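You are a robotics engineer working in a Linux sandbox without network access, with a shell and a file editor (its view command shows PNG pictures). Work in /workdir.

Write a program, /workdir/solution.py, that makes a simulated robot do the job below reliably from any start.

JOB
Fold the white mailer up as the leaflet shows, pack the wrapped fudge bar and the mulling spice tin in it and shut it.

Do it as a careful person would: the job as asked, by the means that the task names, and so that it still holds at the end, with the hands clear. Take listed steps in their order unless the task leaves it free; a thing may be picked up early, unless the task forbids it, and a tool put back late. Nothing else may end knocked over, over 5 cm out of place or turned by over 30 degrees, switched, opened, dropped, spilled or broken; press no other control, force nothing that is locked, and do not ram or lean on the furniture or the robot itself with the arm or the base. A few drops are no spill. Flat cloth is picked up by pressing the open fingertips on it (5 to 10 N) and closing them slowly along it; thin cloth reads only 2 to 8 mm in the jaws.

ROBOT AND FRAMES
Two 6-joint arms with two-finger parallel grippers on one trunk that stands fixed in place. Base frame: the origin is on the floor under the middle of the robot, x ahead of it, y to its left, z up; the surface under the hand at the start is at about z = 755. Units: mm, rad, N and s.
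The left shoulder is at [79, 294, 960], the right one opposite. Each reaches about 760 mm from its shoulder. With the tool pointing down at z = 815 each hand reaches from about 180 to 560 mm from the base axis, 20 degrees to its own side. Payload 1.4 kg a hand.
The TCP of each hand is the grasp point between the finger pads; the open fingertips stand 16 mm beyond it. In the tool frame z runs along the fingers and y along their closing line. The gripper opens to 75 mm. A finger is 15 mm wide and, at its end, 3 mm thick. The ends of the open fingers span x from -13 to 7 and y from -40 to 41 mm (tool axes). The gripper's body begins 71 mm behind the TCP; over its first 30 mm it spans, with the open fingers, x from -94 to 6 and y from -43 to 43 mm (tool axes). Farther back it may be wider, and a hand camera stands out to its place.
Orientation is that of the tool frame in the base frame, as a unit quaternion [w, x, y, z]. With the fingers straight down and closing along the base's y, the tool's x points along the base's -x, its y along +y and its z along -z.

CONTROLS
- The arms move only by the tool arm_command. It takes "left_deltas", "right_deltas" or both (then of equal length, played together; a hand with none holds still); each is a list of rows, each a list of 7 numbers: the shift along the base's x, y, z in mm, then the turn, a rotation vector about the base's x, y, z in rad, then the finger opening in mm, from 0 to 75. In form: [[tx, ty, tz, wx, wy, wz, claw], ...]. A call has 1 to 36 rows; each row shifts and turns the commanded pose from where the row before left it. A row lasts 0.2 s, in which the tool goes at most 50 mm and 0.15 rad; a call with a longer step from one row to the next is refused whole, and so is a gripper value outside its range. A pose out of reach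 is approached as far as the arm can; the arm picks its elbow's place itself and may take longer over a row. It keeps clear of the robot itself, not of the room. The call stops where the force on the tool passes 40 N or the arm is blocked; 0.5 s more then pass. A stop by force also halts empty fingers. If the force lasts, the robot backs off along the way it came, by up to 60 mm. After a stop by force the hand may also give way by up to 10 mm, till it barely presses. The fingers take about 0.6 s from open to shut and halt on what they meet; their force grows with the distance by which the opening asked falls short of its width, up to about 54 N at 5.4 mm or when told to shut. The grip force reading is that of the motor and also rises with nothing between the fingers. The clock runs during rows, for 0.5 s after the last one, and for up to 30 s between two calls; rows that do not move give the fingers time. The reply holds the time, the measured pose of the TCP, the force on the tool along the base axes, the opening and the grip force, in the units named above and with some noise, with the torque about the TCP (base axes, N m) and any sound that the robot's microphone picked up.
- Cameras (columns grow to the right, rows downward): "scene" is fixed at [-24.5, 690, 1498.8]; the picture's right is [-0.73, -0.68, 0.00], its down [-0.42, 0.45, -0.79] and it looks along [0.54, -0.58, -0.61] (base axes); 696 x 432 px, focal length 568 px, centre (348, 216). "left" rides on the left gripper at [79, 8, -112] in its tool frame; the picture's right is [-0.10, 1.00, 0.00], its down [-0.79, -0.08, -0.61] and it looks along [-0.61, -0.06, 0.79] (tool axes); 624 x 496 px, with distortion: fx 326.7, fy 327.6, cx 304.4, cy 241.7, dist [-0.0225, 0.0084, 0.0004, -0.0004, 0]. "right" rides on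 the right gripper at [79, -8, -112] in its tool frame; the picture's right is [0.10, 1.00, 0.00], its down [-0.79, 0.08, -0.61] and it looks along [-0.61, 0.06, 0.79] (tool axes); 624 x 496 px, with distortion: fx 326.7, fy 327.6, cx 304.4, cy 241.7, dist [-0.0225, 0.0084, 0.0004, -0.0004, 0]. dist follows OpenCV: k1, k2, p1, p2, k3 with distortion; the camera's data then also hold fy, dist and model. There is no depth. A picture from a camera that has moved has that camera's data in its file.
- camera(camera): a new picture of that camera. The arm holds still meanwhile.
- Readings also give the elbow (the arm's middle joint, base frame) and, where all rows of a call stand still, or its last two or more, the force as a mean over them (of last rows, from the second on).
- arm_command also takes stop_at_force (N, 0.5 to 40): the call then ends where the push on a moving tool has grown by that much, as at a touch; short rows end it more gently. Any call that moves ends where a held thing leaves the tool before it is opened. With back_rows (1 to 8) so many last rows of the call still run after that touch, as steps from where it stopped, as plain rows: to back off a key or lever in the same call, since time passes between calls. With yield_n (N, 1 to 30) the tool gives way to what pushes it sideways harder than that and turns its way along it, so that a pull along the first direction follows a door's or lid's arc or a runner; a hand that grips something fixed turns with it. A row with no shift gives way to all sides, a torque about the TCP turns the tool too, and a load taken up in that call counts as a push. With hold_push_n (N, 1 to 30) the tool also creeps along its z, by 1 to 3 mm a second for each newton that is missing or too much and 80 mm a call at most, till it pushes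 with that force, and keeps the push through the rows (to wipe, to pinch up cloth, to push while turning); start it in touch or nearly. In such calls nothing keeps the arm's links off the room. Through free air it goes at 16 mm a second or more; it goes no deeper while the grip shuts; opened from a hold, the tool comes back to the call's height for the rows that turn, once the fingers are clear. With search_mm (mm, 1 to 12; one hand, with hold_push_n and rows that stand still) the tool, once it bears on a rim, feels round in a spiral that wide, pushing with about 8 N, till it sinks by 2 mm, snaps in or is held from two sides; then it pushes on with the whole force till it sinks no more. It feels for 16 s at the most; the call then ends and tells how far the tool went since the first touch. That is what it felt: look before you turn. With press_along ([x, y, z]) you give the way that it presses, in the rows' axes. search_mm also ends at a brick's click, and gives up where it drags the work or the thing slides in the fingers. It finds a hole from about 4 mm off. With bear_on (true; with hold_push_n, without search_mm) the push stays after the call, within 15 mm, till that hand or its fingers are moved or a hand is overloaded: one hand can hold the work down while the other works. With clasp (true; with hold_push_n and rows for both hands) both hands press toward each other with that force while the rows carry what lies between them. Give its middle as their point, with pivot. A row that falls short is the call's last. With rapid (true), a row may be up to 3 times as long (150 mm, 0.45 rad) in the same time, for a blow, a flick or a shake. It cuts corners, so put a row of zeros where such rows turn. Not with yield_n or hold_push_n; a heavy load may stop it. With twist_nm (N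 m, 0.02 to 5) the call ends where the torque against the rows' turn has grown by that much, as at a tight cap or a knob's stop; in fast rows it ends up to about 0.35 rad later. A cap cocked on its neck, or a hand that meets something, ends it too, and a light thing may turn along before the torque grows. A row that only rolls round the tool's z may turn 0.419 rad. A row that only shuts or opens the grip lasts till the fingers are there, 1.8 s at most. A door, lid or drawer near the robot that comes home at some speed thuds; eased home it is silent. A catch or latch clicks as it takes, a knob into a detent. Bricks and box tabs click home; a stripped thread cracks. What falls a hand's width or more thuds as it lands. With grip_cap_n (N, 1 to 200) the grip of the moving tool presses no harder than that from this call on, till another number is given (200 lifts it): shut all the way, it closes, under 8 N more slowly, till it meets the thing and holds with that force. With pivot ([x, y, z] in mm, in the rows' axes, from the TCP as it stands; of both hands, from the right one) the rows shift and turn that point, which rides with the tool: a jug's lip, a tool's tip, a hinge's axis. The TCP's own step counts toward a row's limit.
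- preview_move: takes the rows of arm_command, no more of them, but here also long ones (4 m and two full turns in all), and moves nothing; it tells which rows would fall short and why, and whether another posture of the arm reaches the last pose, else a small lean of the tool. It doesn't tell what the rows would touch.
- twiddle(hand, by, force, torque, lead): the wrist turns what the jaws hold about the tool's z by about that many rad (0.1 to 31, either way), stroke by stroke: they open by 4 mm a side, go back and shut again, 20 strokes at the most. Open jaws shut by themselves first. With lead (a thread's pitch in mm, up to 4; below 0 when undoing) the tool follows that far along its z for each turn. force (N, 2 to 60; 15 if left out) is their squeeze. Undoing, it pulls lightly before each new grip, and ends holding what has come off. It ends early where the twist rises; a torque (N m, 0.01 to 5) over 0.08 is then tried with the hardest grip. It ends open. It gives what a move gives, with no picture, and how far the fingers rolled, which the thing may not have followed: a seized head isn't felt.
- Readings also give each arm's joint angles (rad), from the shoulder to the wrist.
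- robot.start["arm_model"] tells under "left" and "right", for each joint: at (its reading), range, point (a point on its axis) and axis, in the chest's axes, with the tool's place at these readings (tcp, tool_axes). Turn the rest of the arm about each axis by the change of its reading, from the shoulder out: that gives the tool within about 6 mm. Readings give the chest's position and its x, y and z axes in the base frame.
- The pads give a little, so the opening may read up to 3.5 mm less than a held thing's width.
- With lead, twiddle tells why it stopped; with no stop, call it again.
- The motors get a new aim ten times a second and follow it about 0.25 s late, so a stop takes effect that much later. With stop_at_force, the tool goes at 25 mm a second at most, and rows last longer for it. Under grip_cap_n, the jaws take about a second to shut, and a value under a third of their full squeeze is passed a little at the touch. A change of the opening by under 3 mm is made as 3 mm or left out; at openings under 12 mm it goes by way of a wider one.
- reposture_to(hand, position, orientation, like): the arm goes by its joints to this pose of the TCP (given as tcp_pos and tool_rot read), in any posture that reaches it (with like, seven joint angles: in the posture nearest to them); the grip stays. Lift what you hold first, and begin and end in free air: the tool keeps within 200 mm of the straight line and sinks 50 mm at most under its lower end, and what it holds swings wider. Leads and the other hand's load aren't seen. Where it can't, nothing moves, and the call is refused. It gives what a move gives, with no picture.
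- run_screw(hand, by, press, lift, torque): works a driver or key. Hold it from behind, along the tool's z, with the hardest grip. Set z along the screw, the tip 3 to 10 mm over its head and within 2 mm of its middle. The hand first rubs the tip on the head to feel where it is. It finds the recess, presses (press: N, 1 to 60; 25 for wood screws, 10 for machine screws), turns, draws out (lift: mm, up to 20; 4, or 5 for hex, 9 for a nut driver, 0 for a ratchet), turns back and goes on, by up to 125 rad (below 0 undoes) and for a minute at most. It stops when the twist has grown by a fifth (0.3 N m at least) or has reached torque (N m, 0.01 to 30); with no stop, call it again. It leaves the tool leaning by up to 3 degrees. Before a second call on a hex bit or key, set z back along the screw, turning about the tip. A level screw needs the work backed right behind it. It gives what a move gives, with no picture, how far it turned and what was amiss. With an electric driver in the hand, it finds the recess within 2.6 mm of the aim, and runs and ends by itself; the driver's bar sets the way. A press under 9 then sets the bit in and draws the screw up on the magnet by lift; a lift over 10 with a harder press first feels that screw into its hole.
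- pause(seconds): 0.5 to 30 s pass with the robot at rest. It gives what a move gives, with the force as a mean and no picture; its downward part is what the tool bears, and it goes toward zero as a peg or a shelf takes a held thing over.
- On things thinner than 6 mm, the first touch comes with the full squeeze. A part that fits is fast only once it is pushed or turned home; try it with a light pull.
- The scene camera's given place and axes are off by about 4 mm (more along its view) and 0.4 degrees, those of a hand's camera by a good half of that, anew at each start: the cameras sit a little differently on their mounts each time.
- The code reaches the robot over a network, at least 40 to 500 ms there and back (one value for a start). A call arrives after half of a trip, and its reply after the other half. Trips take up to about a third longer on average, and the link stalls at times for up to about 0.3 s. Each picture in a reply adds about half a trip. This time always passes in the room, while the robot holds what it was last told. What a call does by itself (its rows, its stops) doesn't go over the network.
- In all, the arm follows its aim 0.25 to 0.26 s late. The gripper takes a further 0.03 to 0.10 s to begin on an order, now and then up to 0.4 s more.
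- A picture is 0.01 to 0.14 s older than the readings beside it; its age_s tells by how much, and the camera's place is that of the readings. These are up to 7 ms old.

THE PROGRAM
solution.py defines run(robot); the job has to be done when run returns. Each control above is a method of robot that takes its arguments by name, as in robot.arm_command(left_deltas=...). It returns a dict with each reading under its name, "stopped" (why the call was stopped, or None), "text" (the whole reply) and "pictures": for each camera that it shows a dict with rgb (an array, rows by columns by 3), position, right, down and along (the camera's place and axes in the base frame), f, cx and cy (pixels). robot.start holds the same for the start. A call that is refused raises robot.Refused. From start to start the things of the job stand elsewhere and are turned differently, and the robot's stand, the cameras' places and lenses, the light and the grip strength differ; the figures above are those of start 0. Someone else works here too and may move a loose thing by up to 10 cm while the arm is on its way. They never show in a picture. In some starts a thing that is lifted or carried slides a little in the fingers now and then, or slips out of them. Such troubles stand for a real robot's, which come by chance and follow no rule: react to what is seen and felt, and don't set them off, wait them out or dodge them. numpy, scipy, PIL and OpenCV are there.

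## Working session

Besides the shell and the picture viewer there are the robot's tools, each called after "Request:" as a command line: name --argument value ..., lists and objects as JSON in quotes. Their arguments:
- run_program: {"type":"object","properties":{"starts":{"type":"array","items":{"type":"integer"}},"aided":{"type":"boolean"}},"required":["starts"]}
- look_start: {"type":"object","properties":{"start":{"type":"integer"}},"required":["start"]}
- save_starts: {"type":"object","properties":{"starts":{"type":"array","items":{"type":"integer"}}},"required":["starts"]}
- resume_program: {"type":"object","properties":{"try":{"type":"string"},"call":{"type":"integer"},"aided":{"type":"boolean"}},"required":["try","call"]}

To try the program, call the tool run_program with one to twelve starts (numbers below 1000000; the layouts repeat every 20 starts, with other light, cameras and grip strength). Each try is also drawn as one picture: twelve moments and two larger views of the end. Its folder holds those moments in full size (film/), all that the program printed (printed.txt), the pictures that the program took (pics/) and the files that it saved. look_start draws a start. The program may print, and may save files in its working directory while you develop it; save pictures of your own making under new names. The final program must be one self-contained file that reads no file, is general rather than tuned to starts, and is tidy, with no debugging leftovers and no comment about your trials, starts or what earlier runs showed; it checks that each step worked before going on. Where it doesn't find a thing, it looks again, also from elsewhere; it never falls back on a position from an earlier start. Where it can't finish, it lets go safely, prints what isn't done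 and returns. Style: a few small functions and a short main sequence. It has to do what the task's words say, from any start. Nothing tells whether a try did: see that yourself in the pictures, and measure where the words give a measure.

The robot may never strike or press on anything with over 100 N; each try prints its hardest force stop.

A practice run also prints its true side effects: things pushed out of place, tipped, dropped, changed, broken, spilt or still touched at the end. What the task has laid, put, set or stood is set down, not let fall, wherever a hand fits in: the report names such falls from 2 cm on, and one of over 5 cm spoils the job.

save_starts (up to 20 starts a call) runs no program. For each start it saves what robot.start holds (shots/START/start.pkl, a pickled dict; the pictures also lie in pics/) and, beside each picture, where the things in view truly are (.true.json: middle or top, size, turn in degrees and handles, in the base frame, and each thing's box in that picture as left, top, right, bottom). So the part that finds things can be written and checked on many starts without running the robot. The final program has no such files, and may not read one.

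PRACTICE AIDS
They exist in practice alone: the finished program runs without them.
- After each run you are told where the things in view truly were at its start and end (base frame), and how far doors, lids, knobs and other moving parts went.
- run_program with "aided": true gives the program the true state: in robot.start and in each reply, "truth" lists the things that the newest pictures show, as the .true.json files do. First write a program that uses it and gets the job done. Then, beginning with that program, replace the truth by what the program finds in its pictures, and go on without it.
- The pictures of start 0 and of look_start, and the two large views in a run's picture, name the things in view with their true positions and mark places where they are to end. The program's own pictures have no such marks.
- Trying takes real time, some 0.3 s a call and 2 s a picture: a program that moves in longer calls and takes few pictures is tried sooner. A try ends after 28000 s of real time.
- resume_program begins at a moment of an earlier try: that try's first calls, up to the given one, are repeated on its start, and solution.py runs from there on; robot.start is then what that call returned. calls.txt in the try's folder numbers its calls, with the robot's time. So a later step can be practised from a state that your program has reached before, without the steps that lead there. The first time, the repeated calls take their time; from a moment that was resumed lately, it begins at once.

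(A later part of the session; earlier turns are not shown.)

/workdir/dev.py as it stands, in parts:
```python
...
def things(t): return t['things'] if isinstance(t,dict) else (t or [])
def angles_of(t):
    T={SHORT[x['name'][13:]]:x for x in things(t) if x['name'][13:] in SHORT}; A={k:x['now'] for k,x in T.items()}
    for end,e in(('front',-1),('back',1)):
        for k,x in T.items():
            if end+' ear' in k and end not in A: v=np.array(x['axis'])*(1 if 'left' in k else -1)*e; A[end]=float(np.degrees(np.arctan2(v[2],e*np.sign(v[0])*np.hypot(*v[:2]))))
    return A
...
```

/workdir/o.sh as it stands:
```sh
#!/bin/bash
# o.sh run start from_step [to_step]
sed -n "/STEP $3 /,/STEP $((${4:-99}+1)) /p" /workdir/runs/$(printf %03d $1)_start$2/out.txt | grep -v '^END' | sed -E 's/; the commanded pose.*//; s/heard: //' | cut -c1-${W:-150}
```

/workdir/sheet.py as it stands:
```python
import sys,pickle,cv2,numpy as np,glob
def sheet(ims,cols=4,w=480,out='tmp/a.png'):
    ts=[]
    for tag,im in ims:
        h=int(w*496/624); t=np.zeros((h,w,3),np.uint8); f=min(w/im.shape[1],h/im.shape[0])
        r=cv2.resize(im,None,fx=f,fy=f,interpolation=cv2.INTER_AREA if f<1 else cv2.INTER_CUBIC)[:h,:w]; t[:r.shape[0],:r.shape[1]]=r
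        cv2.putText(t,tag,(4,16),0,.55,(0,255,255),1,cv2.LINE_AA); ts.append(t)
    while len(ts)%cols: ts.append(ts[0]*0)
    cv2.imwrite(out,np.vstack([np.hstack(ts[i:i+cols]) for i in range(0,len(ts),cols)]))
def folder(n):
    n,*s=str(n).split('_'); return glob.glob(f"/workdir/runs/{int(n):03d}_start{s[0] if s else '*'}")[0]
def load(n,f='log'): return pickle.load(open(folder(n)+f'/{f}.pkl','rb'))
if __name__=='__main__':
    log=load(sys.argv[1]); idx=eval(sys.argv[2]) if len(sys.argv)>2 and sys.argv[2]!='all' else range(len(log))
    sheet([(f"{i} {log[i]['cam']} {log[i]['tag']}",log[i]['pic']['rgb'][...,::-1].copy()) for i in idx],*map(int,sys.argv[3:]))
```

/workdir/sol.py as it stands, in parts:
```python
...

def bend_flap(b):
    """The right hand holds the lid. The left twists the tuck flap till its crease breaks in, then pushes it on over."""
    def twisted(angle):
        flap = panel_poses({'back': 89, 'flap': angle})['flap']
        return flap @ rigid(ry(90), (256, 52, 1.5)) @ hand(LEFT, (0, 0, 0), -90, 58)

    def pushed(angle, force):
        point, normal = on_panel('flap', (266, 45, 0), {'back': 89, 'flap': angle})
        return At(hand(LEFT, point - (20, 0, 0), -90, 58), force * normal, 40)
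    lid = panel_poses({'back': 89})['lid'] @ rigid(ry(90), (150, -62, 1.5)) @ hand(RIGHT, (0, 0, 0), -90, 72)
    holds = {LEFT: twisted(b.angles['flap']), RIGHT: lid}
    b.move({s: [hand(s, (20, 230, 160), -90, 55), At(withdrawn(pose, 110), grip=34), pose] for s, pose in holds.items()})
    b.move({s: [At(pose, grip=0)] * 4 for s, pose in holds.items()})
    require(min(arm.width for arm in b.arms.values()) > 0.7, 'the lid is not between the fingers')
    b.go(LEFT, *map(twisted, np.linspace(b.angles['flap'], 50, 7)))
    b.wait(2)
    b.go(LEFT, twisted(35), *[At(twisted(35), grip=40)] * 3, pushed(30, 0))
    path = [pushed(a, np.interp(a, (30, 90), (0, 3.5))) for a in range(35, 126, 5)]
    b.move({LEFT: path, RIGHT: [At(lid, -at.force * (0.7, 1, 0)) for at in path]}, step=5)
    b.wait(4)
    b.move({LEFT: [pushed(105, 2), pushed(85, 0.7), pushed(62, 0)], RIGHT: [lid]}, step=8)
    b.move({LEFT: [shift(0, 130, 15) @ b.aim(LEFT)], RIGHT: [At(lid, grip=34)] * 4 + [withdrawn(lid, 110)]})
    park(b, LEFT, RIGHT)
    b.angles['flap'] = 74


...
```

```bash
cd /workdir && ./o.sh 66 132 14 15 | tail -12 | cut -c1-130; python3 - <<'E'
import sys; sys.path.insert(0,'/workdir')
import sheet, numpy as np
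from dev import *
np.set_printoptions(precision=0,suppress=True,linewidth=200)
for st in (120,132,139):
  m0=None
  for c in sheet.load(f'66_{st}','calls'):
    m=[x for x in things(c['reply']['truth']) if x['name']=='white mailer']
    if not m: continue
    p=np.array(m[0]['centre'])
    if c['n']>400 and m0 is not None and np.linalg.norm(p-m0)>25: print(st,c['n'],c['at'],m0,p,c['tips'][1][:3,3],c['tips'][-1][:3,3],list(c['kw']))
    m0=p
E
```

```text
  STOP 512 tuck_flap:1380 stopped in row 5 (left hand): the held thing left the tool
  STOP 515 tuck_flap:1380 stopped in row 3 (left hand): the held thing left the tool
  STOP 518 tuck_flap:1380 stopped in row 2 (left hand): the held thing left the tool
 #83 532 shut_lid:1405 L 0.00 0.04 0.50 M378,-2,-0 d0,0 err53,-153,-0 h4 lid=90/-9 flap=89/94
 #84 534 shut_lid:1405 L 0.12 0.24 0.16 M378,-2,-0 d0,0 err56,-152,-2 h4 lid=90/-1 flap=89/83
Trouble: the mailer is not in sight
 #85 538 shut_lid:1387 L 0.01 0.13 0.21 M378,-2,-0 d0,0 err56,-152,-2 h4 lid=90/-1 flap=89/83
 #86 540 shut_lid:1387 L 0.07 0.17 0.15 M378,-2,-0 d0,0 err56,-152,-2 h4 lid=90/-1 flap=89/83
Trouble: the mailer is not in sight
 #87 544 shut_lid:1387 L 0.01 0.20 0.21 M378,-2,-0 d0,0 err56,-152,-2 h4 lid=90/-1 flap=89/83
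 #88 546 shut_lid:1387 L 0.07 0.20 0.14 M378,-2,-0 d0,0 err56,-152,-2 h4 lid=90/-1 flap=89/83
Trouble: the mailer is not in sight
120 567 shut_lid:1402 [336.   2. 776.] [311.   8. 757.] [-43.   4. 108.] [ -32. -113.   29.] ['left_deltas']
120 568 shut_lid:1403 [311.   8. 757.] [339. 146. 830.] [-12. 154. 181.] [ -32. -113.   29.] ['left_deltas']
120 573 shut_lid:1405 [339. 146. 830.] [340. 145. 756.] [-71. 139. 197.] [ -10. -150.  191.] ['left_deltas']
132 527 shut_lid:1402 [335.   6. 777.] [306.  12. 757.] [-46.   8. 108.] [ -28. -114.   28.] ['left_deltas']
132 528 shut_lid:1403 [306.  12. 757.] [324. 151. 831.] [-17. 157. 182.] [ -28. -114.   28.] ['left_deltas']
132 533 shut_lid:1405 [325. 151. 832.] [322. 150. 756.] [-76. 142. 198.] [  -9. -154.  186.] ['left_deltas']
139 558 shut_lid:1402 [358.   4. 756.] [333.   8. 757.] [-32.   6. 109.] [ -8. -88.  64.] ['left_deltas']
139 559 shut_lid:1403 [333.   8. 757.] [312. 128. 799.] [-14. 156. 185.] [ -26. -110.   34.] ['left_deltas']
139 564 shut_lid:1405 [314. 127. 798.] [317. 127. 756.] [-75. 141. 198.] [ -11. -154.  188.] ['left_deltas']
```

```bash
cd /workdir && python3 - <<'E'
import sys; sys.path.insert(0,'/workdir')
import sheet, numpy as np
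from dev import *
np.set_printoptions(precision=0,suppress=True,linewidth=200)
for st in (105,120,121,123,128,132,139):
  o=[]; m0=None
  for c in sheet.load(f'66_{st}','calls'):
    if c['at'].startswith('bend_flap'):
        A=angles_of(c['reply']['truth']); k=int(c['at'][-4:]); t=(c['aim'][1]-c['tips'][1])[:3,3]
        if k==1297: o.append('\n   ')
        f=A.get('flap')
        o.append(f"{k-1297}:{'?' if f is None else round(f)}"+(f"/w{c['reply']['left_width']:.1f}/l{A.get('lid',0):.0f}" if k in(1298,1300) else '')+(f"{t}".replace(' ','') if k in(1297,1300,1304) else ''))
  print(st,*o)
E
```

```text
105 
    0:0[-3.3.-2.] 1:1/w2.1/l-1 3:48/w2.1/l-0[-0.2.-2.] 4:48 5:24 7:37[-34.7.-26.] 8:33 9:34 10:33 11:33 
    0:33[-1.-1.2.] 1:29/w2.1/l-2 3:50/w2.1/l-1[-2.-0.-0.] 4:50 5:33 7:47[-33.10.-27.] 8:40 9:40 10:38 11:38 
    0:38[-2.1.3.] 1:37/w2.1/l-1 3:49/w2.1/l-1[-3.0.1.] 4:50 5:36 7:85[-25.10.-24.] 8:85 9:55 10:48 11:48
120 
    0:0[1.-1.1.] 1:1/w2.2/l-1 3:48/w1.9/l-0[-2.-3.-1.] 4:48 5:24 7:50[-32.6.-27.] 8:48 9:45 10:38 11:38 
    0:38[1.-2.1.] 1:37/w2.2/l-2 3:50/w1.9/l-2[-1.-2.-1.] 4:50 5:37 7:132[-7.-2.-1.] 8:132 9:77 10:77 11:77
121 
    0:0[3.1.0.] 1:1/w2.2/l0 3:48/w2.2/l1[-3.-2.-1.] 4:48 5:26 7:130[-7.-2.-1.] 8:130 9:75 10:75 11:75
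123 
    0:-1[-0.-1.1.] 1:4/w2.2/l0 3:49/w2.2/l1[-1.-1.-1.] 4:49 5:25 7:78[-25.5.-25.] 8:78 9:48 10:43 11:43 
    0:43[-1.-2.1.] 1:41/w2.2/l-1 3:50/w2.2/l-1[-1.-2.0.] 4:50 5:37 7:130[-9.-3.-3.] 8:130 9:76 10:76 11:76
128 
    0:0[1.-0.4.] 1:4/w2.0/l0 3:49/w2.0/l0[-3.-2.1.] 4:49 5:26 7:134[-8.-3.2.] 8:134 9:78 10:78 11:78
132 
    0:0[-0.-1.-3.] 1:0/w2.1/l-0 3:48/w2.1/l0[-1.-0.-3.] 4:48 5:25 7:54[-32.5.-28.] 8:51 9:45 10:38 11:38 
    0:38[1.-2.0.] 1:37/w2.1/l-1 3:49/w2.1/l-1[-2.-3.-1.] 4:49 5:37 7:83[-27.5.-25.] 8:83 9:52 10:46 11:46 
    0:46[-0.-2.-2.] 1:44/w2.1/l-2 3:50/w2.1/l-1[-2.-3.-1.] 4:50 5:38 7:125[-11.0.-8.] 8:126 9:73 10:73 11:73
139 
    0:-8[2.1.3.] 1:-6/w2.1/l0 3:47/w2.1/l1[1.-0.0.] 4:47 5:24 7:46[-32.8.-27.] 8:36 9:39 10:36 11:36 
    0:36[2.-0.3.] 1:34/w2.1/l-0 3:49/w2.1/l-0[0.-1.1.] 4:49 5:36 7:88[-23.8.-24.] 8:88 9:58 10:50 11:50 
    0:50[1.-0.4.] 1:47/w2.1/l-0 3:49/w2.1/l-0[-2.-0.1.] 4:49 5:39 7:130[-5.-1.1.] 8:130 9:76 10:76 11:76
```

```bash
cd /workdir && python3 - <<'E'
import sys; sys.path.insert(0,'/workdir')
import sheet, numpy as np
from dev import *
np.set_printoptions(precision=0,suppress=True,linewidth=200)
for run in ('65_117','66_121','66_128','66_123','66_120','66_132','66_139'):
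  o=[]
  for c in sheet.load(run,'calls'):
    if c['at'].startswith(('shut_lid','tuck')) and 'left_deltas' in c['kw'] and len(c['kw']['left_deltas'])>1 and c['tips'][1][1,3]<60:
        A=angles_of(c['reply']['truth']); m=[x for x in things(c['reply']['truth']) if x['name']=='white mailer']
        if c['tips'][1][2,3]>190: o.append('\n   '); m0=m[0]['centre']
        g=lambda k:'?' if k not in A else round(A[k])
        o.append(f"{g('lid')}/{g('flap')}/w{c['reply']['left_width']:.0f}"+('S' if c['reply']['stopped'] else '')+(f"/m{m[0]['centre'][0]-m0[0]:.0f},{m[0]['centre'][2]-756:.0f}" if m and (abs(m[0]['centre'][0]-m0[0])>3 or m[0]['centre'][2]>757) else ''))
  print(run,*o[:32])
E
```

```text
65_117 
    -1/75/w74 20/75/w74 41/76/w74 45/102/w48 45/114/w43 47/116/w38 51/116/w38 59/116/w38 68/116/w38 91/88/w57 91/88/w57
66_121 
    1/74/w74 20/74/w74 40/75/w74 47/98/w49 44/117/w45 44/129/w37 47/129/w37 56/129/w38 64/128/w38 92/88/w57 92/88/w57
66_128 
    -1/78/w74 19/78/w75 41/78/w74 48/103/w51/m-8,0 37/128/w44/m-8,0 36/137/w38/m-8,0 40/137/w38/m-8,0 48/137/w38/m-8,0 57/136/w38/m-8,0 91/88/w57/m-9,0 91/88/w57/m-9,0
66_123 
    2/75/w74 17/75/w74/m-7,1 29/78/w74/m-9,0 21/129/w49S/m-14,0 30/134/w44/m-14,0 34/140/w38/m-15,0 38/140/w38/m-15,0 47/140/w38/m-15,0 62/139/w38/m-15,0 67/113/w56/m-15,0 47/84/w57/m-15,0 
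    40/82/w74 40/82/w74 56/82/w74 54/87/w49 55/104/w44 56/115/w39 59/117/w39 63/120/w39 69/120/w39 91/88/w57 91/88/w57
66_120 
    -1/69/w74 15/69/w74/m-11,1 22/79/w75/m-12,0 4/100/w65S/m-16,0 -1/117/w55S/m-39,0 -1/122/w47/m-48,1 1/125/w47/m-49,0 4/125/w47/m-49,1 13/138/w39/m-51,2 20/140/w39/m-51,1 23/102/w57/m-47,18 0/86/w57/m-72,1
66_132 
    0/60/w74 19/60/w74 26/75/w74 11/90/w67S 4/110/w56S/m-6,0 4/122/w48/m-10,0 8/133/w42S/m-13,0 10/137/w40S/m-14,0 12/141/w37/m-46,0 17/140/w37/m-47,0 24/140/w37/m-47,0 22/102/w57/m-44,17 -1/86/w57/m-72,1
66_139 
    0/75/w74 16/75/w75/m-7,1 27/82/w72/m-7,0 14/122/w53S/m-13,0 18/136/w42S/m-16,0 27/141/w39/m-17,0 31/141/w39/m-17,0 38/142/w39/m-17,0 38/141/w39/m-17,0 38/138/w55/m-17,0 20/131/w55/m-42,1
```

```bash
cd /workdir; wc -l src/*.py; cat src/c_steps.py
```

```text
  580 src/a_base.py
  214 src/b_bench.py
  653 src/c_steps.py
 1447 total


# ---------------------------------------------------------------- holding the mailer

@contextmanager
def leaning(b, s, pose, force, grip):
    """Keep a hand pressed down on the mailer meanwhile."""
    b.go(s, At(shift(z=50) @ pose, grip=grip), shift(z=7) @ pose)
    b.go(s, pose, At(pose, down(force)), step=5)
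    yield
    pose = b.aim(s)
    b.go(s, pose, shift(z=70) @ pose)
    park(b, s)


@contextmanager
def holding_floor(b, s):
    """Keep a hand pressed on the floor of the mailer, between its front and back walls."""
    pose = hand(s, (-5, 22, 3), -90, 35)
    above = shift(0, s * 40, 90) @ pose
    b.go(s, At(above, grip=20), shift(z=8) @ pose)
    b.go(s, *[At(shift(z=8) @ pose, grip=75)] * 3, pose, At(pose, down(20)), step=5)
    yield
    pose = b.aim(s)
    b.go(s, pose, *[At(shift(z=6) @ pose, grip=20)] * 4, above)
    park(b, s)


@contextmanager
def holding_front(b, s):
    """Grip the front wall, set it upright, bring the mailer to the work place by it and keep it down there."""
    def grip_at(angle):
        return panel_poses({'front': angle})['front'] @ rigid(ry(-90), (-98, s * 41, 1.5)) @ hand(s, (0, 0, 0), -90, 45)
    pose = grip_at(b.angles['front'])
    b.go(s, At(shift(-12, s * 70, 100) @ pose, grip=32), withdrawn(pose, 50), pose)
    b.grip(s, 0)
    require(b.arms[s].width > 0.7, 'the front wall is not between the fingers')
    b.mailer, b.angles['front'] = WORK_PLACE, 88
    b.go(s, grip_at(88), step=8)
    b.settle(s)
    b.go(s, At(grip_at(88), down(8)))
    yield
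    pose = b.aim(s)
    b.go(s, pose, *[At(pose, grip=30)] * 4, withdrawn(pose, 50), shift(-12, s * 70, 100) @ pose)
    park(b, s)


def drag(b, goal, loose={}):
    """Slide the blank to a place on the table, with both hands pressed on its side flaps."""
    poses = {s: hand(s, (-15, 170, 3), -90, 22) for s in SIDES}
    for _ in range(5):
        b.move({s: [At(shift(z=60) @ pose, grip=0)] for s, pose in poses.items()}, step=45)
        b.approach(LEFT, shift(z=60) @ poses[LEFT], loose)
        way = inv(b.mailer) @ goal
        if np.linalg.norm(way[:3, 3]) < 12 and abs(yaw_of(way)) < 4:
            return
        ends = {s: blend(np.eye(4), way, 1.35) @ pose for s, pose in poses.items()}
        pushes = {s: down(6) + 2.7 * unit((ends[s] - poses[s])[:3, 3]) for s in SIDES}
        b.move({s: [shift(z=7) @ pose] for s, pose in poses.items()})
        b.move({s: [pose, At(pose, down(6)), At(pose, pushes[s]), At(ends[s], pushes[s]), At(ends[s], down(3))]
                for s, pose in poses.items()}, step=12)
        b.move({s: [end, shift(z=30) @ end] for s, end in ends.items()})
        b.mailer = goal
    raise Stuck('the mailer does not slide')


# ---------------------------------------------------------------- front and back walls

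def spring(angle, rest):
    """The torque (N mm) with which the crease of the front or back wall resists."""
    return 6 * np.clip(angle - rest, 0, 0.3 * angle + 12)


def peel(b, name, crease, out, length, behind, yaw, pitch, force):
    """Bend a flat panel up a little: one fingertip leans behind its crease, the other hooks its edge, the hand tips."""
    out, width = vec(*out, 0), length + behind
    wide = min(75, width + 9)

    def at(angle, span, grip=None, force=0, lever=1, height=0):
        R = turn(angle * np.cross(out, (0, 0, 1)))
        middle = vec(*crease, CARD + height) - behind * out + R @ out * span / 2
        return At(rigid(R, middle) @ hand(LEFT, (0, 0, 0), yaw, pitch), down(force), grip,
                  np.cross(down(force), lever * R @ out * span / 2))
    b.approach(LEFT, at(-4, wide, wide, height=40))
    b.go(LEFT, at(-4, wide, height=8))
    b.settle(LEFT)
    b.go(LEFT, at(-4, wide), at(-4, wide, force=4, lever=0), at(-4, wide, force=force, lever=0.4), step=4)
    b.go(LEFT, *[at(-4, width, length - 6, force, 0.4)] * 7, grip_cap_n=12)
    for angles in ((4, 12, 20), (29, 38)):
        b.go(LEFT, *[at(a, width - 1 - a / 10, force=force) for a in angles])
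    b.wait(4)
    b.go(LEFT, at(30, width - 6, wide, 5), at(23, wide, force=1), at(19, wide, height=8), grip_cap_n=FREE_GRIP)
    b.go(LEFT, shift(*4 * out[:2], 40) @ b.aim(LEFT))
    b.angles[name] = 16


def from_side(x, y, z):
    """The left hand laid over to its side, so that its fingers can reach in under a panel."""
    return hand(LEFT, (x, y, z), roll=-52)


def raise_lid(b):
    """Get a fingertip under the lid, by way of its left wing, and swing it up so that the back wall stays half raised."""
    def under(angle, rest=0, y=None):
        radius, R = np.interp(angle, (10, 55, 85), (112, 105, 95)), ry(-angle)
        y = y or np.interp(angle, (10, 70), (82, 72))
        force = (spring(angle, rest) + 30 * R[0, 0]) / radius * R[:, 2] + (0, -1.5 * max(0, 1 - angle / 80), 0)
        return At(from_side(*(R @ (radius, y, -2) + (54, 0, 4))), force)
    survey(b, LEFT, {'back': (0, 70)})
    if b.angles['back'] < 25:
        drag(b, shift(312, 30, TABLE))
        park(b, RIGHT)
        if b.angles['left wing'] < 10:
            peel(b, 'left wing', (176, 77.3), (0, 1), 53.7, 12, 0, 20, 22)
        b.go(LEFT, At(hand(LEFT, (170, 150, 70), 0, 10, -25), grip=0))
        with leaning(b, RIGHT, hand(RIGHT, (-10, 30, 3), -80, 35), 15, 0):
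            b.approach(LEFT, from_side(170, 160, 35), {'left wing': (0, 45)})
            require(b.angles['left wing'] >= 10, 'the left wing stays flat')
            b.go(LEFT, from_side(170, 142, 9))
            b.settle(LEFT)
            b.go(LEFT, from_side(170, 130, 5), At(from_side(168, 84, 5), (0, -2, 0)), step=6)
            b.go(LEFT, *[under(a) for a in range(5, 97, 7)], step=8)
            b.wait(2)
            b.go(LEFT, *[under(a, 50, 78) for a in range(85, 40, -10)], under(33, y=100).pose, under(33, y=180).pose, step=12)
            b.go(LEFT, hand(LEFT, (60, 220, 110), -45, 15, -25))
        b.angles['back'] = 42
        survey(b, LEFT, {'back': (0, 70), 'left wing': (0, 45)})
    require(b.angles['back'] >= 25, 'the lid stays flat')


def fold_front(b):
    """Push the front wall up and far enough over that it springs back to upright."""
    def at(angle, rest, gap=0, lift=0):
        over, torque = np.interp(angle, (80, 100), (0, 1)), 0.75 * spring(angle, rest)
        edge = np.maximum(on_panel('front', (-116, -55, 0), {'front': angle})[0] + (-1 - gap, 0, lift - 12), (-999, -999, 3))
        face, normal = on_panel('front', (-104, -55, -2), {'front': angle})
        pose = rigid(ry(np.interp(angle, (20, 100), (-25, -10))), edge + over * (face - edge)) @ hand(LEFT, (0, 0, 0), -90, 28)
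        return At(pose, (1 - over) * vec(min(5, torque / 62 / np.sin(np.radians(angle))), 0, 0) + over * normal * torque / 50, 0)
    loose = {'front': (0, 100), 'back': (20, 70)}
    survey(b, LEFT, loose)
    if b.angles['front'] < 10:
        drag(b, shift(x=12) @ WORK_PLACE, {'back': (20, 70)})
        park(b, RIGHT)
        peel(b, 'front', (-54, 50), (-1, 0), 62, 6, -90, 10, 18)
        survey(b, LEFT, loose)
    rest = b.angles['front']
    require(rest >= 10, 'the front wall stays flat')
    if rest < 74:
        b.go(LEFT, at(rest, rest, 12, 60))
        with leaning(b, RIGHT, hand(RIGHT, (-10, 160, 3), -90, 38), 22, 75):
            b.go(LEFT, at(rest, rest, 12, 20))
            b.settle(LEFT)
            b.go(LEFT, at(rest, rest, 12), step=4)
            for angles in np.split(np.linspace(rest, 135, 16), 4):
                b.go(LEFT, *[at(a, rest) for a in angles], step=6)
            b.go(LEFT, At(at(150, rest).pose, (3, 0, -12)))
            b.wait(10)
            b.go(LEFT, at(135, 85), at(120, 85), at(100, 85), at(85, 85, 5), at(75, 85, 10, 60), step=10)
            park(b, LEFT)
        b.angles.update({'front': 87, 'left front ear': -11, 'right front ear': -11})
        survey(b, LEFT, loose)
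    require(b.angles['front'] >= 74, 'the front wall does not stand')


def push_back_wall(b):
    """Push the back wall over by the lid, far enough that it springs back to upright."""
    def at(angle, rest, y=70):
        radius, torque = np.interp(angle, (30, 90), (88, 80)), 0.75 * spring(angle, rest)
        point, normal = on_panel('lid', (54 + radius, y, -2.5), {'back': angle, 'lid': torque * (1 - 61 / radius) / 5.4})
        return At(from_side(*point), torque / radius * (normal - np.interp(angle, (70, 95), (0.35, 0)) * ry(90) @ normal))

    def push(*path):
        level = [at.force * vec(1, 1, 0) for at in path]
        braced = [At(holder, down(22) - force, torque=np.cross(force, (0, 260, 0))) for force in level]
        b.move({LEFT: path, RIGHT: braced}, step=10)
    rest, holder = b.angles['back'], hand(RIGHT, (5, 192, 3), -90, 38)
    drag(b, shift(x=-3) @ WORK_PLACE)
    park(b, LEFT, RIGHT)
    with leaning(b, RIGHT, holder, 22, 75):
        b.go(LEFT, At(hand(LEFT, (60, 200, 100), -45, 15, -25), grip=0), from_side(122, 172, 22), from_side(122, 78, 22))
        push(*[at(a, rest) for a in np.linspace(rest - 3, 132, 12)])
        push(At(at(149, rest).pose, (-3, 0, -12)))
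        b.wait(10)
        push(*[at(a, 85) for a in (135, 120, 110, 100, 85, 68)])
        b.go(LEFT, at(68, 85, 190), hand(LEFT, (40, 230, 110), -45, 15, -25))
    b.angles.update({'back': 86, 'left back ear': -9, 'right back ear': -9})


def fold_back(b):
    """The side walls only lock if the back wall stays all but upright, so it gets a second push if it needs one."""
    loose = {'front': (55, 100), 'back': (20, 100)}
    survey(b, LEFT, loose)
    for _ in range(2):
        if b.angles['back'] < 85:
            push_back_wall(b)
            survey(b, LEFT, loose)
    require(b.angles['back'] >= 80, 'the back wall does not stand')


# ---------------------------------------------------------------- ears and side walls

WALLS = {'front': (55, 100), 'back': (55, 100)}
ENDS = {1: 'back', -1: 'front'}


def flatten_wing(b):
    """Twist the left wing, by which the lid was lifted, back out of the hand's way."""
    def at(angle, **others):
        wing = panel_poses({**b.angles, **others, 'left wing': angle})['left wing']
        return wing @ rigid(ry(90), (172, 103.3, 1.5)) @ hand(LEFT, (0, 0, 0), -90, 40)
    pose = at(b.angles['left wing'])
    b.go(LEFT, At(withdrawn(pose, 60), grip=40), pose)
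    b.grip(LEFT, 0, 20)
    b.go(LEFT, at(-14, back=88, lid=0), step=8)
    b.wait(3)
    pose = at(0, back=88, lid=0)
    b.go(LEFT, pose, *[At(pose, grip=40)] * 3, withdrawn(pose, 60), grip_cap_n=FREE_GRIP)
    b.angles['left wing'] = 0


def fold_ear(b, s, end):
    """Push an ear in with the shut fingers, far enough that it springs back to square."""
    name = part(s, ENDS[end] + ' ear')

    def at(angle, rest, gap=0):
        lever = np.interp(angle, (0, 45), (43, 34))
        point, normal = on_panel(name, (end * 80, s * (85.3 + lever), -gap), {**b.angles, name: angle})
        point += (end * np.interp(angle, (0, 60, 110, 160), (11 + 3 * end, 2, 0, -2.5)),
                  s * np.interp(angle, (0, 60, 120, 160), (0, 5, 5, 1)), 0)
        roll = np.interp(angle, (10, 60), (24, 18)) if end > 0 else -5
        pose = shift(*point) @ hand(s, (0, 0, 0), -90, np.interp(angle, (0, 60), (46, 43)), roll)
        return At(pose, normal * np.clip(1.4 * (angle - rest), 0, 25 + angle / 4) / lever)
    rest = b.angles[name]
    pose = at(rest, rest, 9).pose
    b.go(s, At(hand(s, (0, 200, 90), -90, 35), grip=0), shift(0, s * 50, 35) @ pose, shift(0, s * 35, 5) @ pose, pose)
    b.settle(s)
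    for angles in np.split(np.linspace(rest, 145 + 4 * end, 15), 3):
        b.go(s, *[at(a, rest) for a in angles], step=8)
    b.wait(8)
    b.go(s, *[at(a, 95) for a in (135, 120, 100, 80)], step=8)
    b.go(s, shift(0, s * 70, 25) @ b.aim(s))
    b.angles[name] = 89


def fold_ears(b, s):
    ears = {end: part(s, name + ' ear') for end, name in ENDS.items()}
    loose = {**WALLS, **{name: (-20, 120) for name in ears.values()}}
    survey(b, -s, WALLS)
    with holding_floor(b, -s):
        survey(b, s, {**loose, part(s, 'wing'): (-5, 40)})
        if s == LEFT and b.angles['left wing'] > 10:
            flatten_wing(b)
        for end, name in ears.items():
            if b.angles[name] < 78:
                survey(b, s, WALLS)
                fold_ear(b, s, end)
        park(b, s)
    survey(b, s, loose)
    require(all(b.angles[name] >= 78 for name in ears.values()), f'the {SIDES[s]} ears do not stay in')


def right_back_wall(b, s):
    """Draw the back wall upright by its ear."""
    name = part(s, 'back ear')

    def at(wall, ear):
        now, square = (panel_poses({'back': w, name: e})[name] for w, e in ((wall, ear), (90, 90)))
        return now @ inv(square) @ hand(s, (22, 85.3, 36), 0, 37)
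    pose = at(b.angles['back'], b.angles[name])
    b.go(s, hand(s, (-30, 130, 150), -40, 30), At(withdrawn(pose, 70), grip=34), pose)
    b.grip(s, 0, 20)
    b.go(s, at((b.angles['back'] + 91) / 2, 90), At(at(91, 90), down(2)), step=6)
    b.go(s, *[At(at(91, 90), grip=34)] * 4, withdrawn(at(91, 90), 70), hand(s, (-30, 130, 150), -40, 30), grip_cap_n=FREE_GRIP)
    b.angles['back'] = 87


def side_wall(s, outer=90, top=82, inner=98):
    """The angles of a side wall's three creases; locked, unless others are given."""
    return {part(s, 'outer'): outer, part(s, 'top'): top, part(s, 'inner'): inner}


def roll_side(b, s):
    """Lift a side flap and roll it over the ears; the other hand tips the mailer to let a finger under it.
    A flap that has sprung half open is taken between the open fingers instead."""
    def at(total):
        outer = min(90, total * np.interp(total, (0, 120), (0.8, 0.75)))
        angles = side_wall(s, outer, (total - outer) / 2, (total - outer) / 2)
        lever, depth = np.interp(total, (60, 120, 180, 270), (48, 45, 42, 40)), np.interp(total, (0, 180, 240), (2.5, 2, 0))
        (x, y, z), normal = on_panel(part(s, 'inner'), (0, s * (155.6 + lever), -depth), angles)
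        grip = np.interp(total, (125, 160, 200, 235, 270), (0, 72, 72, 48, 12))
        pose = hand(s, (x, s * y, max(z, 6)), 0, np.interp(total, (10, 70), (0, 30)), np.interp(total, (20, 100, 180), (-52, -38, 0)))
        return At(pose @ shift(y=s * grip / 2), normal * np.interp(total, (0, 30, 120, 200, 270), (0, 0.8, 1.5, 2.5, 0)), grip)
    if b.angles[part(s, 'outer')] < 25:
        holder = b.aim(-s)
        b.go(s, At(hand(s, (0, 255, 70), roll=-52), grip=0), hand(s, (0, 245, 10), roll=-52))
        b.settle(s)
        b.go(-s, holder, about(vec(0, -s * 88, 0), rx(s * 9)) @ holder, step=6)
        b.go(s, hand(s, (0, 203, 8), roll=-52), at(15).pose, step=10)
        b.go(-s, holder, At(holder, down(8)), step=6)
        for totals in (range(25, 170, 10), range(170, 250, 10)):
            b.go(s, *map(at, totals), step=10)
    else:
        b.go(s, At(hand(s, (0, 160, 130), 0, 30, -40), grip=75), hand(s, (0, 140, 58), 0, 30, -40))
        b.go(s, hand(s, (0, 62, 58), 0, 30, -40), *[at(total) for total in (210, 220, 230, 240)], step=8)
< truncated lines 310-325 >
...  if b.clicks >= 2:
            b.angles.update({**side_wall(s), part(s, 'front ear'): 90, part(s, 'back ear'): 90}, front=88, back=89)
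            break
    b.go(s, *[at(28, grip=30)] * 4, at(100), hand(s, (-30, 130, 150), -40, 30), grip_cap_n=FREE_GRIP)


def lock_side(b, s):
    name = part(s, 'outer')
    loose = {**WALLS, name: (0, 92)}
    survey(b, -s, WALLS)
    with holding_front(b, -s):
        survey(b, s, loose)
        if b.angles['back'] < 80 and b.angles[name] < 25:
            right_back_wall(b, s)
            survey(b, s, loose)
        if b.angles[name] <= 80:
            roll_side(b, s)
            seat_tabs(b, s)
        survey(b, s, {**loose, part(s, 'inner'): (-50, 105)})
    require(b.angles[name] > 80, f'the {SIDES[s]} side wall does not lock')
    b.angles.update(side_wall(s))


# ---------------------------------------------------------------- packing

def level(pose):
    return rigid(rz(yaw_of(pose)), pose[:3, 3])


def corners(item, pose):
    return apply(pose, [(i * item.size[0] / 2, j * item.size[1] / 2, 0) for i in SIDES for j in SIDES])[:, :2].T


def look_inside(b, item):
    """The item's pose in the room if it lies in the mailer, and whether it leaves room for the rest there."""
    s = item.side
    view = b.approach(s, At(hand(s, (-20, 70, 130), -90, 15), grip=75))
    pose = spot(view, item, b.mailer @ shift(z=CARD), 60)
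    park(b, s)
    if pose is None:
        return None, False
    x, y = corners(item, inv(b.mailer) @ pose)
    return pose, x.min() > -49 and x.max() < 58 and (s * y).min() > -1 and (s * y).max() < 75


def look_on_table(b, item, x, y):
    s = item.side
    b.go(s, At(inv(b.mailer) @ hand(s, (x, y, TABLE + 180), pitch=10), grip=0), step=45)
    return spot(b.look(s), item, shift(x + 60, s * y, TABLE), 230)


def find(b, item):
    """The item's pose in the room. Look near where it was last seen first, then from the other places."""
    places = [(450, 330), (350, 330), (280, 260), (440, 440)]
    if item in b.last_seen:
        places.sort(key=lambda place: distance(shift(place[0] + 40, item.side * place[1], TABLE), b.last_seen[item]))
    for place in places:
        pose = look_on_table(b, item, *place)
        if pose is not None:
            b.last_seen[item] = pose
            return pose
    raise Stuck(f'the {item.name} is not in sight')


def cramped(pose):
    """Whether the folded mailer would be in the way of a hand's camera, in taking an item at a pose in the room."""
    x, y, _ = apply(inv(WORK_PLACE) @ pose, (-155, 0, 0))
    return x < 110 and abs(y) < 175


def easier_way_round(b, s, pose):
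    """Of the two ways to take an item at a pose in the room, the one that leaves the arm more room and play."""
    arm = b.arms[s]

    def play(pose):
        q = arm.q
        try:
            for f in np.linspace(0.2, 1, 5):
                q = arm.joints_for(blend(arm.tool(arm.q) @ TIP, pose @ GRASP, f), q)
        except Stuck:
            return -1
        return np.min([q - arm.limits[:, 0], arm.limits[:, 1] - q])
    return max(pose, pose @ rigid(rz(180)), key=lambda way: (play(way) > 0.15 and not cramped(way), play(way)))


def pick(b, item, pose):
    """Home in on the item, which was seen at a pose in the room, and grip it softly. Gives its pose in the mailer's frame."""
    s, width = item.side, item.size[1]
    pose, height = inv(b.mailer) @ easier_way_round(b, s, level(pose)), 70
    for _ in range(6):
        b.go(s, At(shift(-0.3 * height * pose[0, 0], -0.3 * height * pose[1, 0], height) @ pose @ GRASP, grip=75))
        b.settle(s)
        seen = spot(b.look(s), item, b.mailer @ pose, 50)
        require(seen is not None, f'the {item.name} is not where it was seen')
        seen = inv(b.mailer) @ level(seen)
        seen = min(seen, seen @ rigid(rz(180)), key=lambda turned: abs(yaw_of(inv(pose) @ turned)))
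        steady, pose = distance(seen, pose) < 8 and abs(yaw_of(inv(pose) @ seen)) < 8, seen
        if steady and height < 70:
            break
        height = 28 if steady else 70
    b.go(s, At(pose @ GRASP, grip=width + 16), At(pose @ GRASP, down(2)), step=6)
    b.go(s, *[At(pose @ GRASP, down(1), width + 8)] * 2)
    b.grip(s, 0, 5, rows=6)
    require(holds(b, item), f'the {item.name} is not between the fingers')
    return pose


def holds(b, item):
    return abs(b.arms[item.side].width - item.size[1]) < 5


def set_down(b, item, tips):
    """Lower the item till it rests, with the fingertips at that pose, let go of it and lift the hand."""
    s = item.side
    b.go(s, shift(z=5) @ tips, At(tips, down(2)), step=6)
    b.go(s, *[At(tips, grip=item.size[1] + 7)] * 4, grip_cap_n=FREE_GRIP)
    b.go(s, shift(z=25) @ tips, shift(z=100) @ tips @ shift(x=15), step=12)


def clear_work_place(b, item):
    """If the item lies where the mailer and the hands will need room, move it outward, just above the table."""
    s, pose = item.side, find(b, item)
    x, y = corners(item, pose)
    if np.any((x < 490) & (s * y < 285)) or cramped(easier_way_round(b, s, pose)):
        pose = pick(b, item, pose)
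        goal = shift(*b.mailer[:3, :3].T @ (0, s * 360 - (b.mailer @ pose)[1, 3], 0)) @ pose
        b.go(s, shift(z=10) @ pose @ GRASP, shift(z=10) @ goal @ GRASP, step=15)
        kept = holds(b, item)
        set_down(b, item, goal @ GRASP)
        require(kept, f'the {item.name} has slipped')
        b.last_seen[item] = b.mailer @ goal
    park(b, s)


def hold_on_item(b, item, view):
    """The fingertips' pose in the frame of the item that they carry, as the picture shows it."""
    require(holds(b, item), f'the {item.name} has slipped')
    tips = b.mailer @ b.tips(item.side)
    seen = spot(view, item, tips @ inv(GRASP), 25, vec(3, 3, 5, 2, 10, 3))
    if seen is None:
        return GRASP
    return min(inv(seen) @ tips, rigid(rz(180)) @ inv(seen) @ tips, key=lambda hold: np.linalg.norm(turn_of(hold @ inv(GRASP))))


def carry_in(b, item, pose):
    """Carry the item from its pose to its place in the mailer; if the mailer is lost from sight, put it back."""
    s, goal, origin = item.side, shift(3, item.side * 30, CARD), b.mailer @ pose
    beside = shift(-25, s * 240, 95) @ GRASP
    b.go(s, shift(z=20) @ pose @ GRASP, shift(z=75) @ pose @ GRASP, beside, shift(x=-25, z=90) @ goal @ GRASP, step=25)
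    try:
        hold = hold_on_item(b, item, b.approach(s, shift(z=75) @ goal @ GRASP))
    except Stuck:
        if holds(b, item):
            b.go(s, beside, shift(z=75) @ inv(b.mailer) @ origin @ GRASP, step=25)
            set_down(b, item, inv(b.mailer) @ origin @ GRASP)
        raise
    b.go(s, shift(z=40) @ goal @ hold, step=10)
    b.settle(s)
    set_down(b, item, goal @ hold)
    park(b, s)


def pack(b, item):
    survey(b, item.side)
    pose, in_place = look_inside(b, item)
    if not in_place:
        carry_in(b, item, pick(b, item, find(b, item) if pose is None else pose))
        require(look_inside(b, item)[1], f'the {item.name} does not lie in its place')


# ---------------------------------------------------------------- shutting the lid

def bend_flap(b):
    """The right hand holds the lid. The left twists the tuck flap till its crease breaks in, then pushes it on over."""
    def twisted(angle):
        flap = panel_poses({'back': 89, 'flap': angle})['flap']
        return flap @ rigid(ry(90), (256, 52, 1.5)) @ hand(LEFT, (0, 0, 0), -90, 58)

    def pushed(angle, force):
        point, normal = on_panel('flap', (266, 45, 0), {'back': 89, 'flap': angle})
        return At(hand(LEFT, point - (20, 0, 0), -90, 58), force * normal, 40)
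    lid = panel_poses({'back': 89})['lid'] @ rigid(ry(90), (150, -62, 1.5)) @ hand(RIGHT, (0, 0, 0), -90, 72)
    holds = {LEFT: twisted(b.angles['flap']), RIGHT: lid}
    b.move({s: [hand(s, (20, 230, 160), -90, 55), At(withdrawn(pose, 110), grip=34), pose] for s, pose in holds.items()})
    b.move({s: [At(pose, grip=0)] * 4 for s, pose in holds.items()})
    require(min(arm.width for arm in b.arms.values()) > 0.7, 'the lid is not between the fingers')
    b.go(LEFT, *map(twisted, np.linspace(b.angles['flap'], 50, 7)))
    b.wait(2)
    b.go(LEFT, twisted(35), *[At(twisted(35), grip=40)] * 3, pushed(30, 0))
    path = [pushed(a, np.interp(a, (30, 90), (0, 3.5))) for a in range(35, 126, 5)]
    b.move({LEFT: path, RIGHT: [At(lid, -at.force * (0.7, 1, 0)) for at in path]}, step=5)
    b.wait(4)
    b.move({LEFT: [pushed(105, 2), pushed(85, 0.7), pushed(62, 0)], RIGHT: [lid]}, step=8)
    b.move({LEFT: [shift(0, 130, 15) @ b.aim(LEFT)], RIGHT: [At(lid, grip=34)] * 4 + [withdrawn(lid, 110)]})
    park(b, LEFT, RIGHT)
    b.angles['flap'] = 74


def fold_flap(b):
    loose = {'lid': (-12, 20), 'flap': (-25, 100)}
    survey(b, LEFT, loose)
    if b.angles['flap'] < 62:
        bend_flap(b)
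        survey(b, LEFT, loose)
    require(b.angles['flap'] >= 62, 'the tuck flap does not stay bent')


def fold_wing(b, s):
    """Push a wing in by its edge, then pinch it flat against the lid, so that it springs back to square."""
    name = part(s, 'wing')

    def front_tip(x, y, yaw=-90, grip=50):
        return At(hand(s, (x, y, 105), yaw, 75) @ shift(y=s * grip / 2), grip=grip)

    def at(angle, rest):
        load = np.interp(angle, (60, 105), (3.5, 0)) * (rest < 90)
        (x, y, _), normal = on_panel(name, (157, s * 114.3, 0), {'back': 89.5 + load, 'lid': load, name: angle})
        force = normal * np.interp(angle - rest, (0, 30, 110, 140), (0, 1.8, 2.5, 0))
        return front_tip(x, s * y, grip=np.interp(angle, (120, 150), (66, 58)) - x)._replace(force=force)
    loose = {'lid': (-12, 20), name: (-10, 115)}
    survey(b, -s)
    with holding_front(b, -s):
        survey(b, s, loose)
        b.go(s, At(hand(s, (30, 220, 140), -90, 55), grip=50), front_tip(80, 170, -75), front_tip(80, 104, -75))
        b.settle(s)
        b.go(s, front_tip(50, 104, -75), front_tip(7, 101, -75)._replace(force=(-1.3, 0, 0)), step=5)
        for angles in np.split(np.linspace(70, 158, 10), 2):
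            b.go(s, *[at(a, 0) for a in angles], step=8)
        b.wait(6)
        b.go(s, *[at(a, 93) for a in (140, 120, 100, 85)], step=8)
        b.go(s, shift(y=s * 80) @ b.aim(s))
        park(b, s)
    b.angles[name] = 92
    survey(b, s, loose)
    require(b.angles[name] >= 85, f'the {name} does not stay in')


def astride(front, rear):
    """The left hand's pose and opening that put its fingertips on two points."""
    across = rear - front
    return hand(LEFT, (front + rear) / 2, -90, 25, np.degrees(np.arctan2(across[2], across[0]))), np.linalg.norm(across)


def push_lid(lid, force, grip, slope=0, lever=69, gap=0):
    """The rear fingertip on the back of the lid."""
    point, normal = on_panel('lid', (115 + lever, 0, -gap), {'back': 89.5, 'lid': lid})
    return At(astride(point - ry(-slope) @ (grip, 0, 0), point)[0], force * normal, grip)


def pinch_lid(lid, flap, rest, gap=0):
    """One fingertip on the lid and one on its flap, with the force that keeps both bent."""
    angles = {'back': 89.5, 'lid': lid, 'flap': flap}
    (front, on_flap), (rear, on_lid) = on_panel('flap', (251, 0, -gap), angles), on_panel('lid', (184, 0, 0), angles)
    flap_force = 3.8 * (flap - rest) / 31
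    lid_force = max(0.2, (np.interp(lid, (50, 62), (110, 170)) - flap_force * (31 + 105 * np.cos(np.radians(flap)))) / 69)
    pose, grip = astride(front, rear)
    return At(pose, lid_force * on_lid + flap_force * on_flap, grip)


def tuck_flap(b):
    """With the lid half down, bend the flap under and steer it in behind the front wall."""
    rest, extra = b.angles['flap'], np.zeros(3)
    for stretch in (((47, rest, 14), (47, rest, 9), (47, rest, 4), (47, rest + 10, 0), (47, 90, 0)),
                    ((47, 97, 0), (47, 104, 0)), ((47, 110, 0), (47, 116, 0)), ((49, 116, 0), (51, 116, 0)),
                    ((55, 116, 0), (59, 116, 0)), ((63, 116, 0), (67, 116, 0)), ((68, 116, 0),)):
        path = [pinch_lid(lid, flap, rest, gap) for lid, flap, gap in stretch]
        b.go(LEFT, *[at._replace(force=at.force + extra) for at in path], step=6)
        extra = np.clip(extra + b.trail(LEFT) * (0.2, 0, 0.3), -4, 4)
    return path[-1].grip


def shut_lid(b):
    rim = hand(RIGHT, (0, 85.5, 64), -90, 50)
    survey(b, LEFT, {'lid': (-12, 20), 'flap': (50, 100)})
    b.go(RIGHT, At(shift(0, -60, 50) @ rim, grip=64))
    b.approach(RIGHT, shift(0, -20, 30) @ rim)
    b.settle(RIGHT)
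    with leaning(b, RIGHT, rim, 10, 64):
        start = push_lid(0, 0, 74, lever=89, gap=6)
        b.sight(LEFT, {})
        b.go(LEFT, At(shift(0, 110, 70) @ start.pose, grip=74), shift(z=55) @ start.pose)
        b.settle(LEFT)
        b.go(LEFT, start, *[push_lid(lid, force, 74, lever=89) for lid, force in ((0, 0), (10, 1.6), (25, 2.4))], step=6)
        b.go(LEFT, push_lid(35, 2.2, 74, -3, 89), push_lid(42, 2, 74, -8, 79), push_lid(49, 2, 74, -9), step=6)
        grip = tuck_flap(b)
        b.go(LEFT, *[push_lid(lid, force, grip + 3.1 * k, slope) for k, (lid, force, slope) in enumerate(
            ((70, 4, 26), (72, 4, 18), (74, 4, 11), (77, 4, 5), (80, 4, 0), (85, 5, -2), (91, 8, -4)))], step=6)
        b.wait(5)
        b.go(LEFT, b.aim(LEFT), shift(z=50) @ b.aim(LEFT))
        park(b, LEFT)
    b.angles.update(lid=90, flap=89)
    survey(b, LEFT, {'lid': (30, 92), 'flap': (50, 120)})
    require(b.angles['lid'] > 84, 'the lid does not stay shut')


# ---------------------------------------------------------------- the job

STEPS = (('find the mailer', find_mailer),
         ('find the fudge bar', partial(clear_work_place, item=FUDGE)),
         ('find the spice tin', partial(clear_work_place, item=TIN)),
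         ('raise the lid', raise_lid),
         ('fold the front wall up', fold_front),
         ('fold the back wall up', fold_back),
         ('fold the left ears in', partial(fold_ears, s=LEFT)),
         ('fold the right ears in', partial(fold_ears, s=RIGHT)),
         ('lock the left side wall', partial(lock_side, s=LEFT)),
         ('lock the right side wall', partial(lock_side, s=RIGHT)),
         ('pack the fudge bar', partial(pack, item=FUDGE)),
         ('pack the spice tin', partial(pack, item=TIN)),
         ('fold the tuck flap', fold_flap),
         ('fold the left wing', partial(fold_wing, s=LEFT)),
         ('fold the right wing', partial(fold_wing, s=RIGHT)),
         ('shut the lid', shut_lid))


def attempt(b, step, tries=4):
    """Do a step, which checks its own result. After a failure let go and begin it anew."""
    for _ in range(tries):
        try:
            step(b)
            return True
        except (Stuck, b.robot.Refused) as trouble:
            print('Trouble:', trouble)
            let_go(b)
    return False


def run(robot):
    b = Bench(robot)
    for k, (_, step) in enumerate(STEPS):
        if not attempt(b, step):
            print('Not done:', '; '.join(what for what, _ in STEPS[k:]))
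            return
    print('The mailer is folded, packed and shut.')
```

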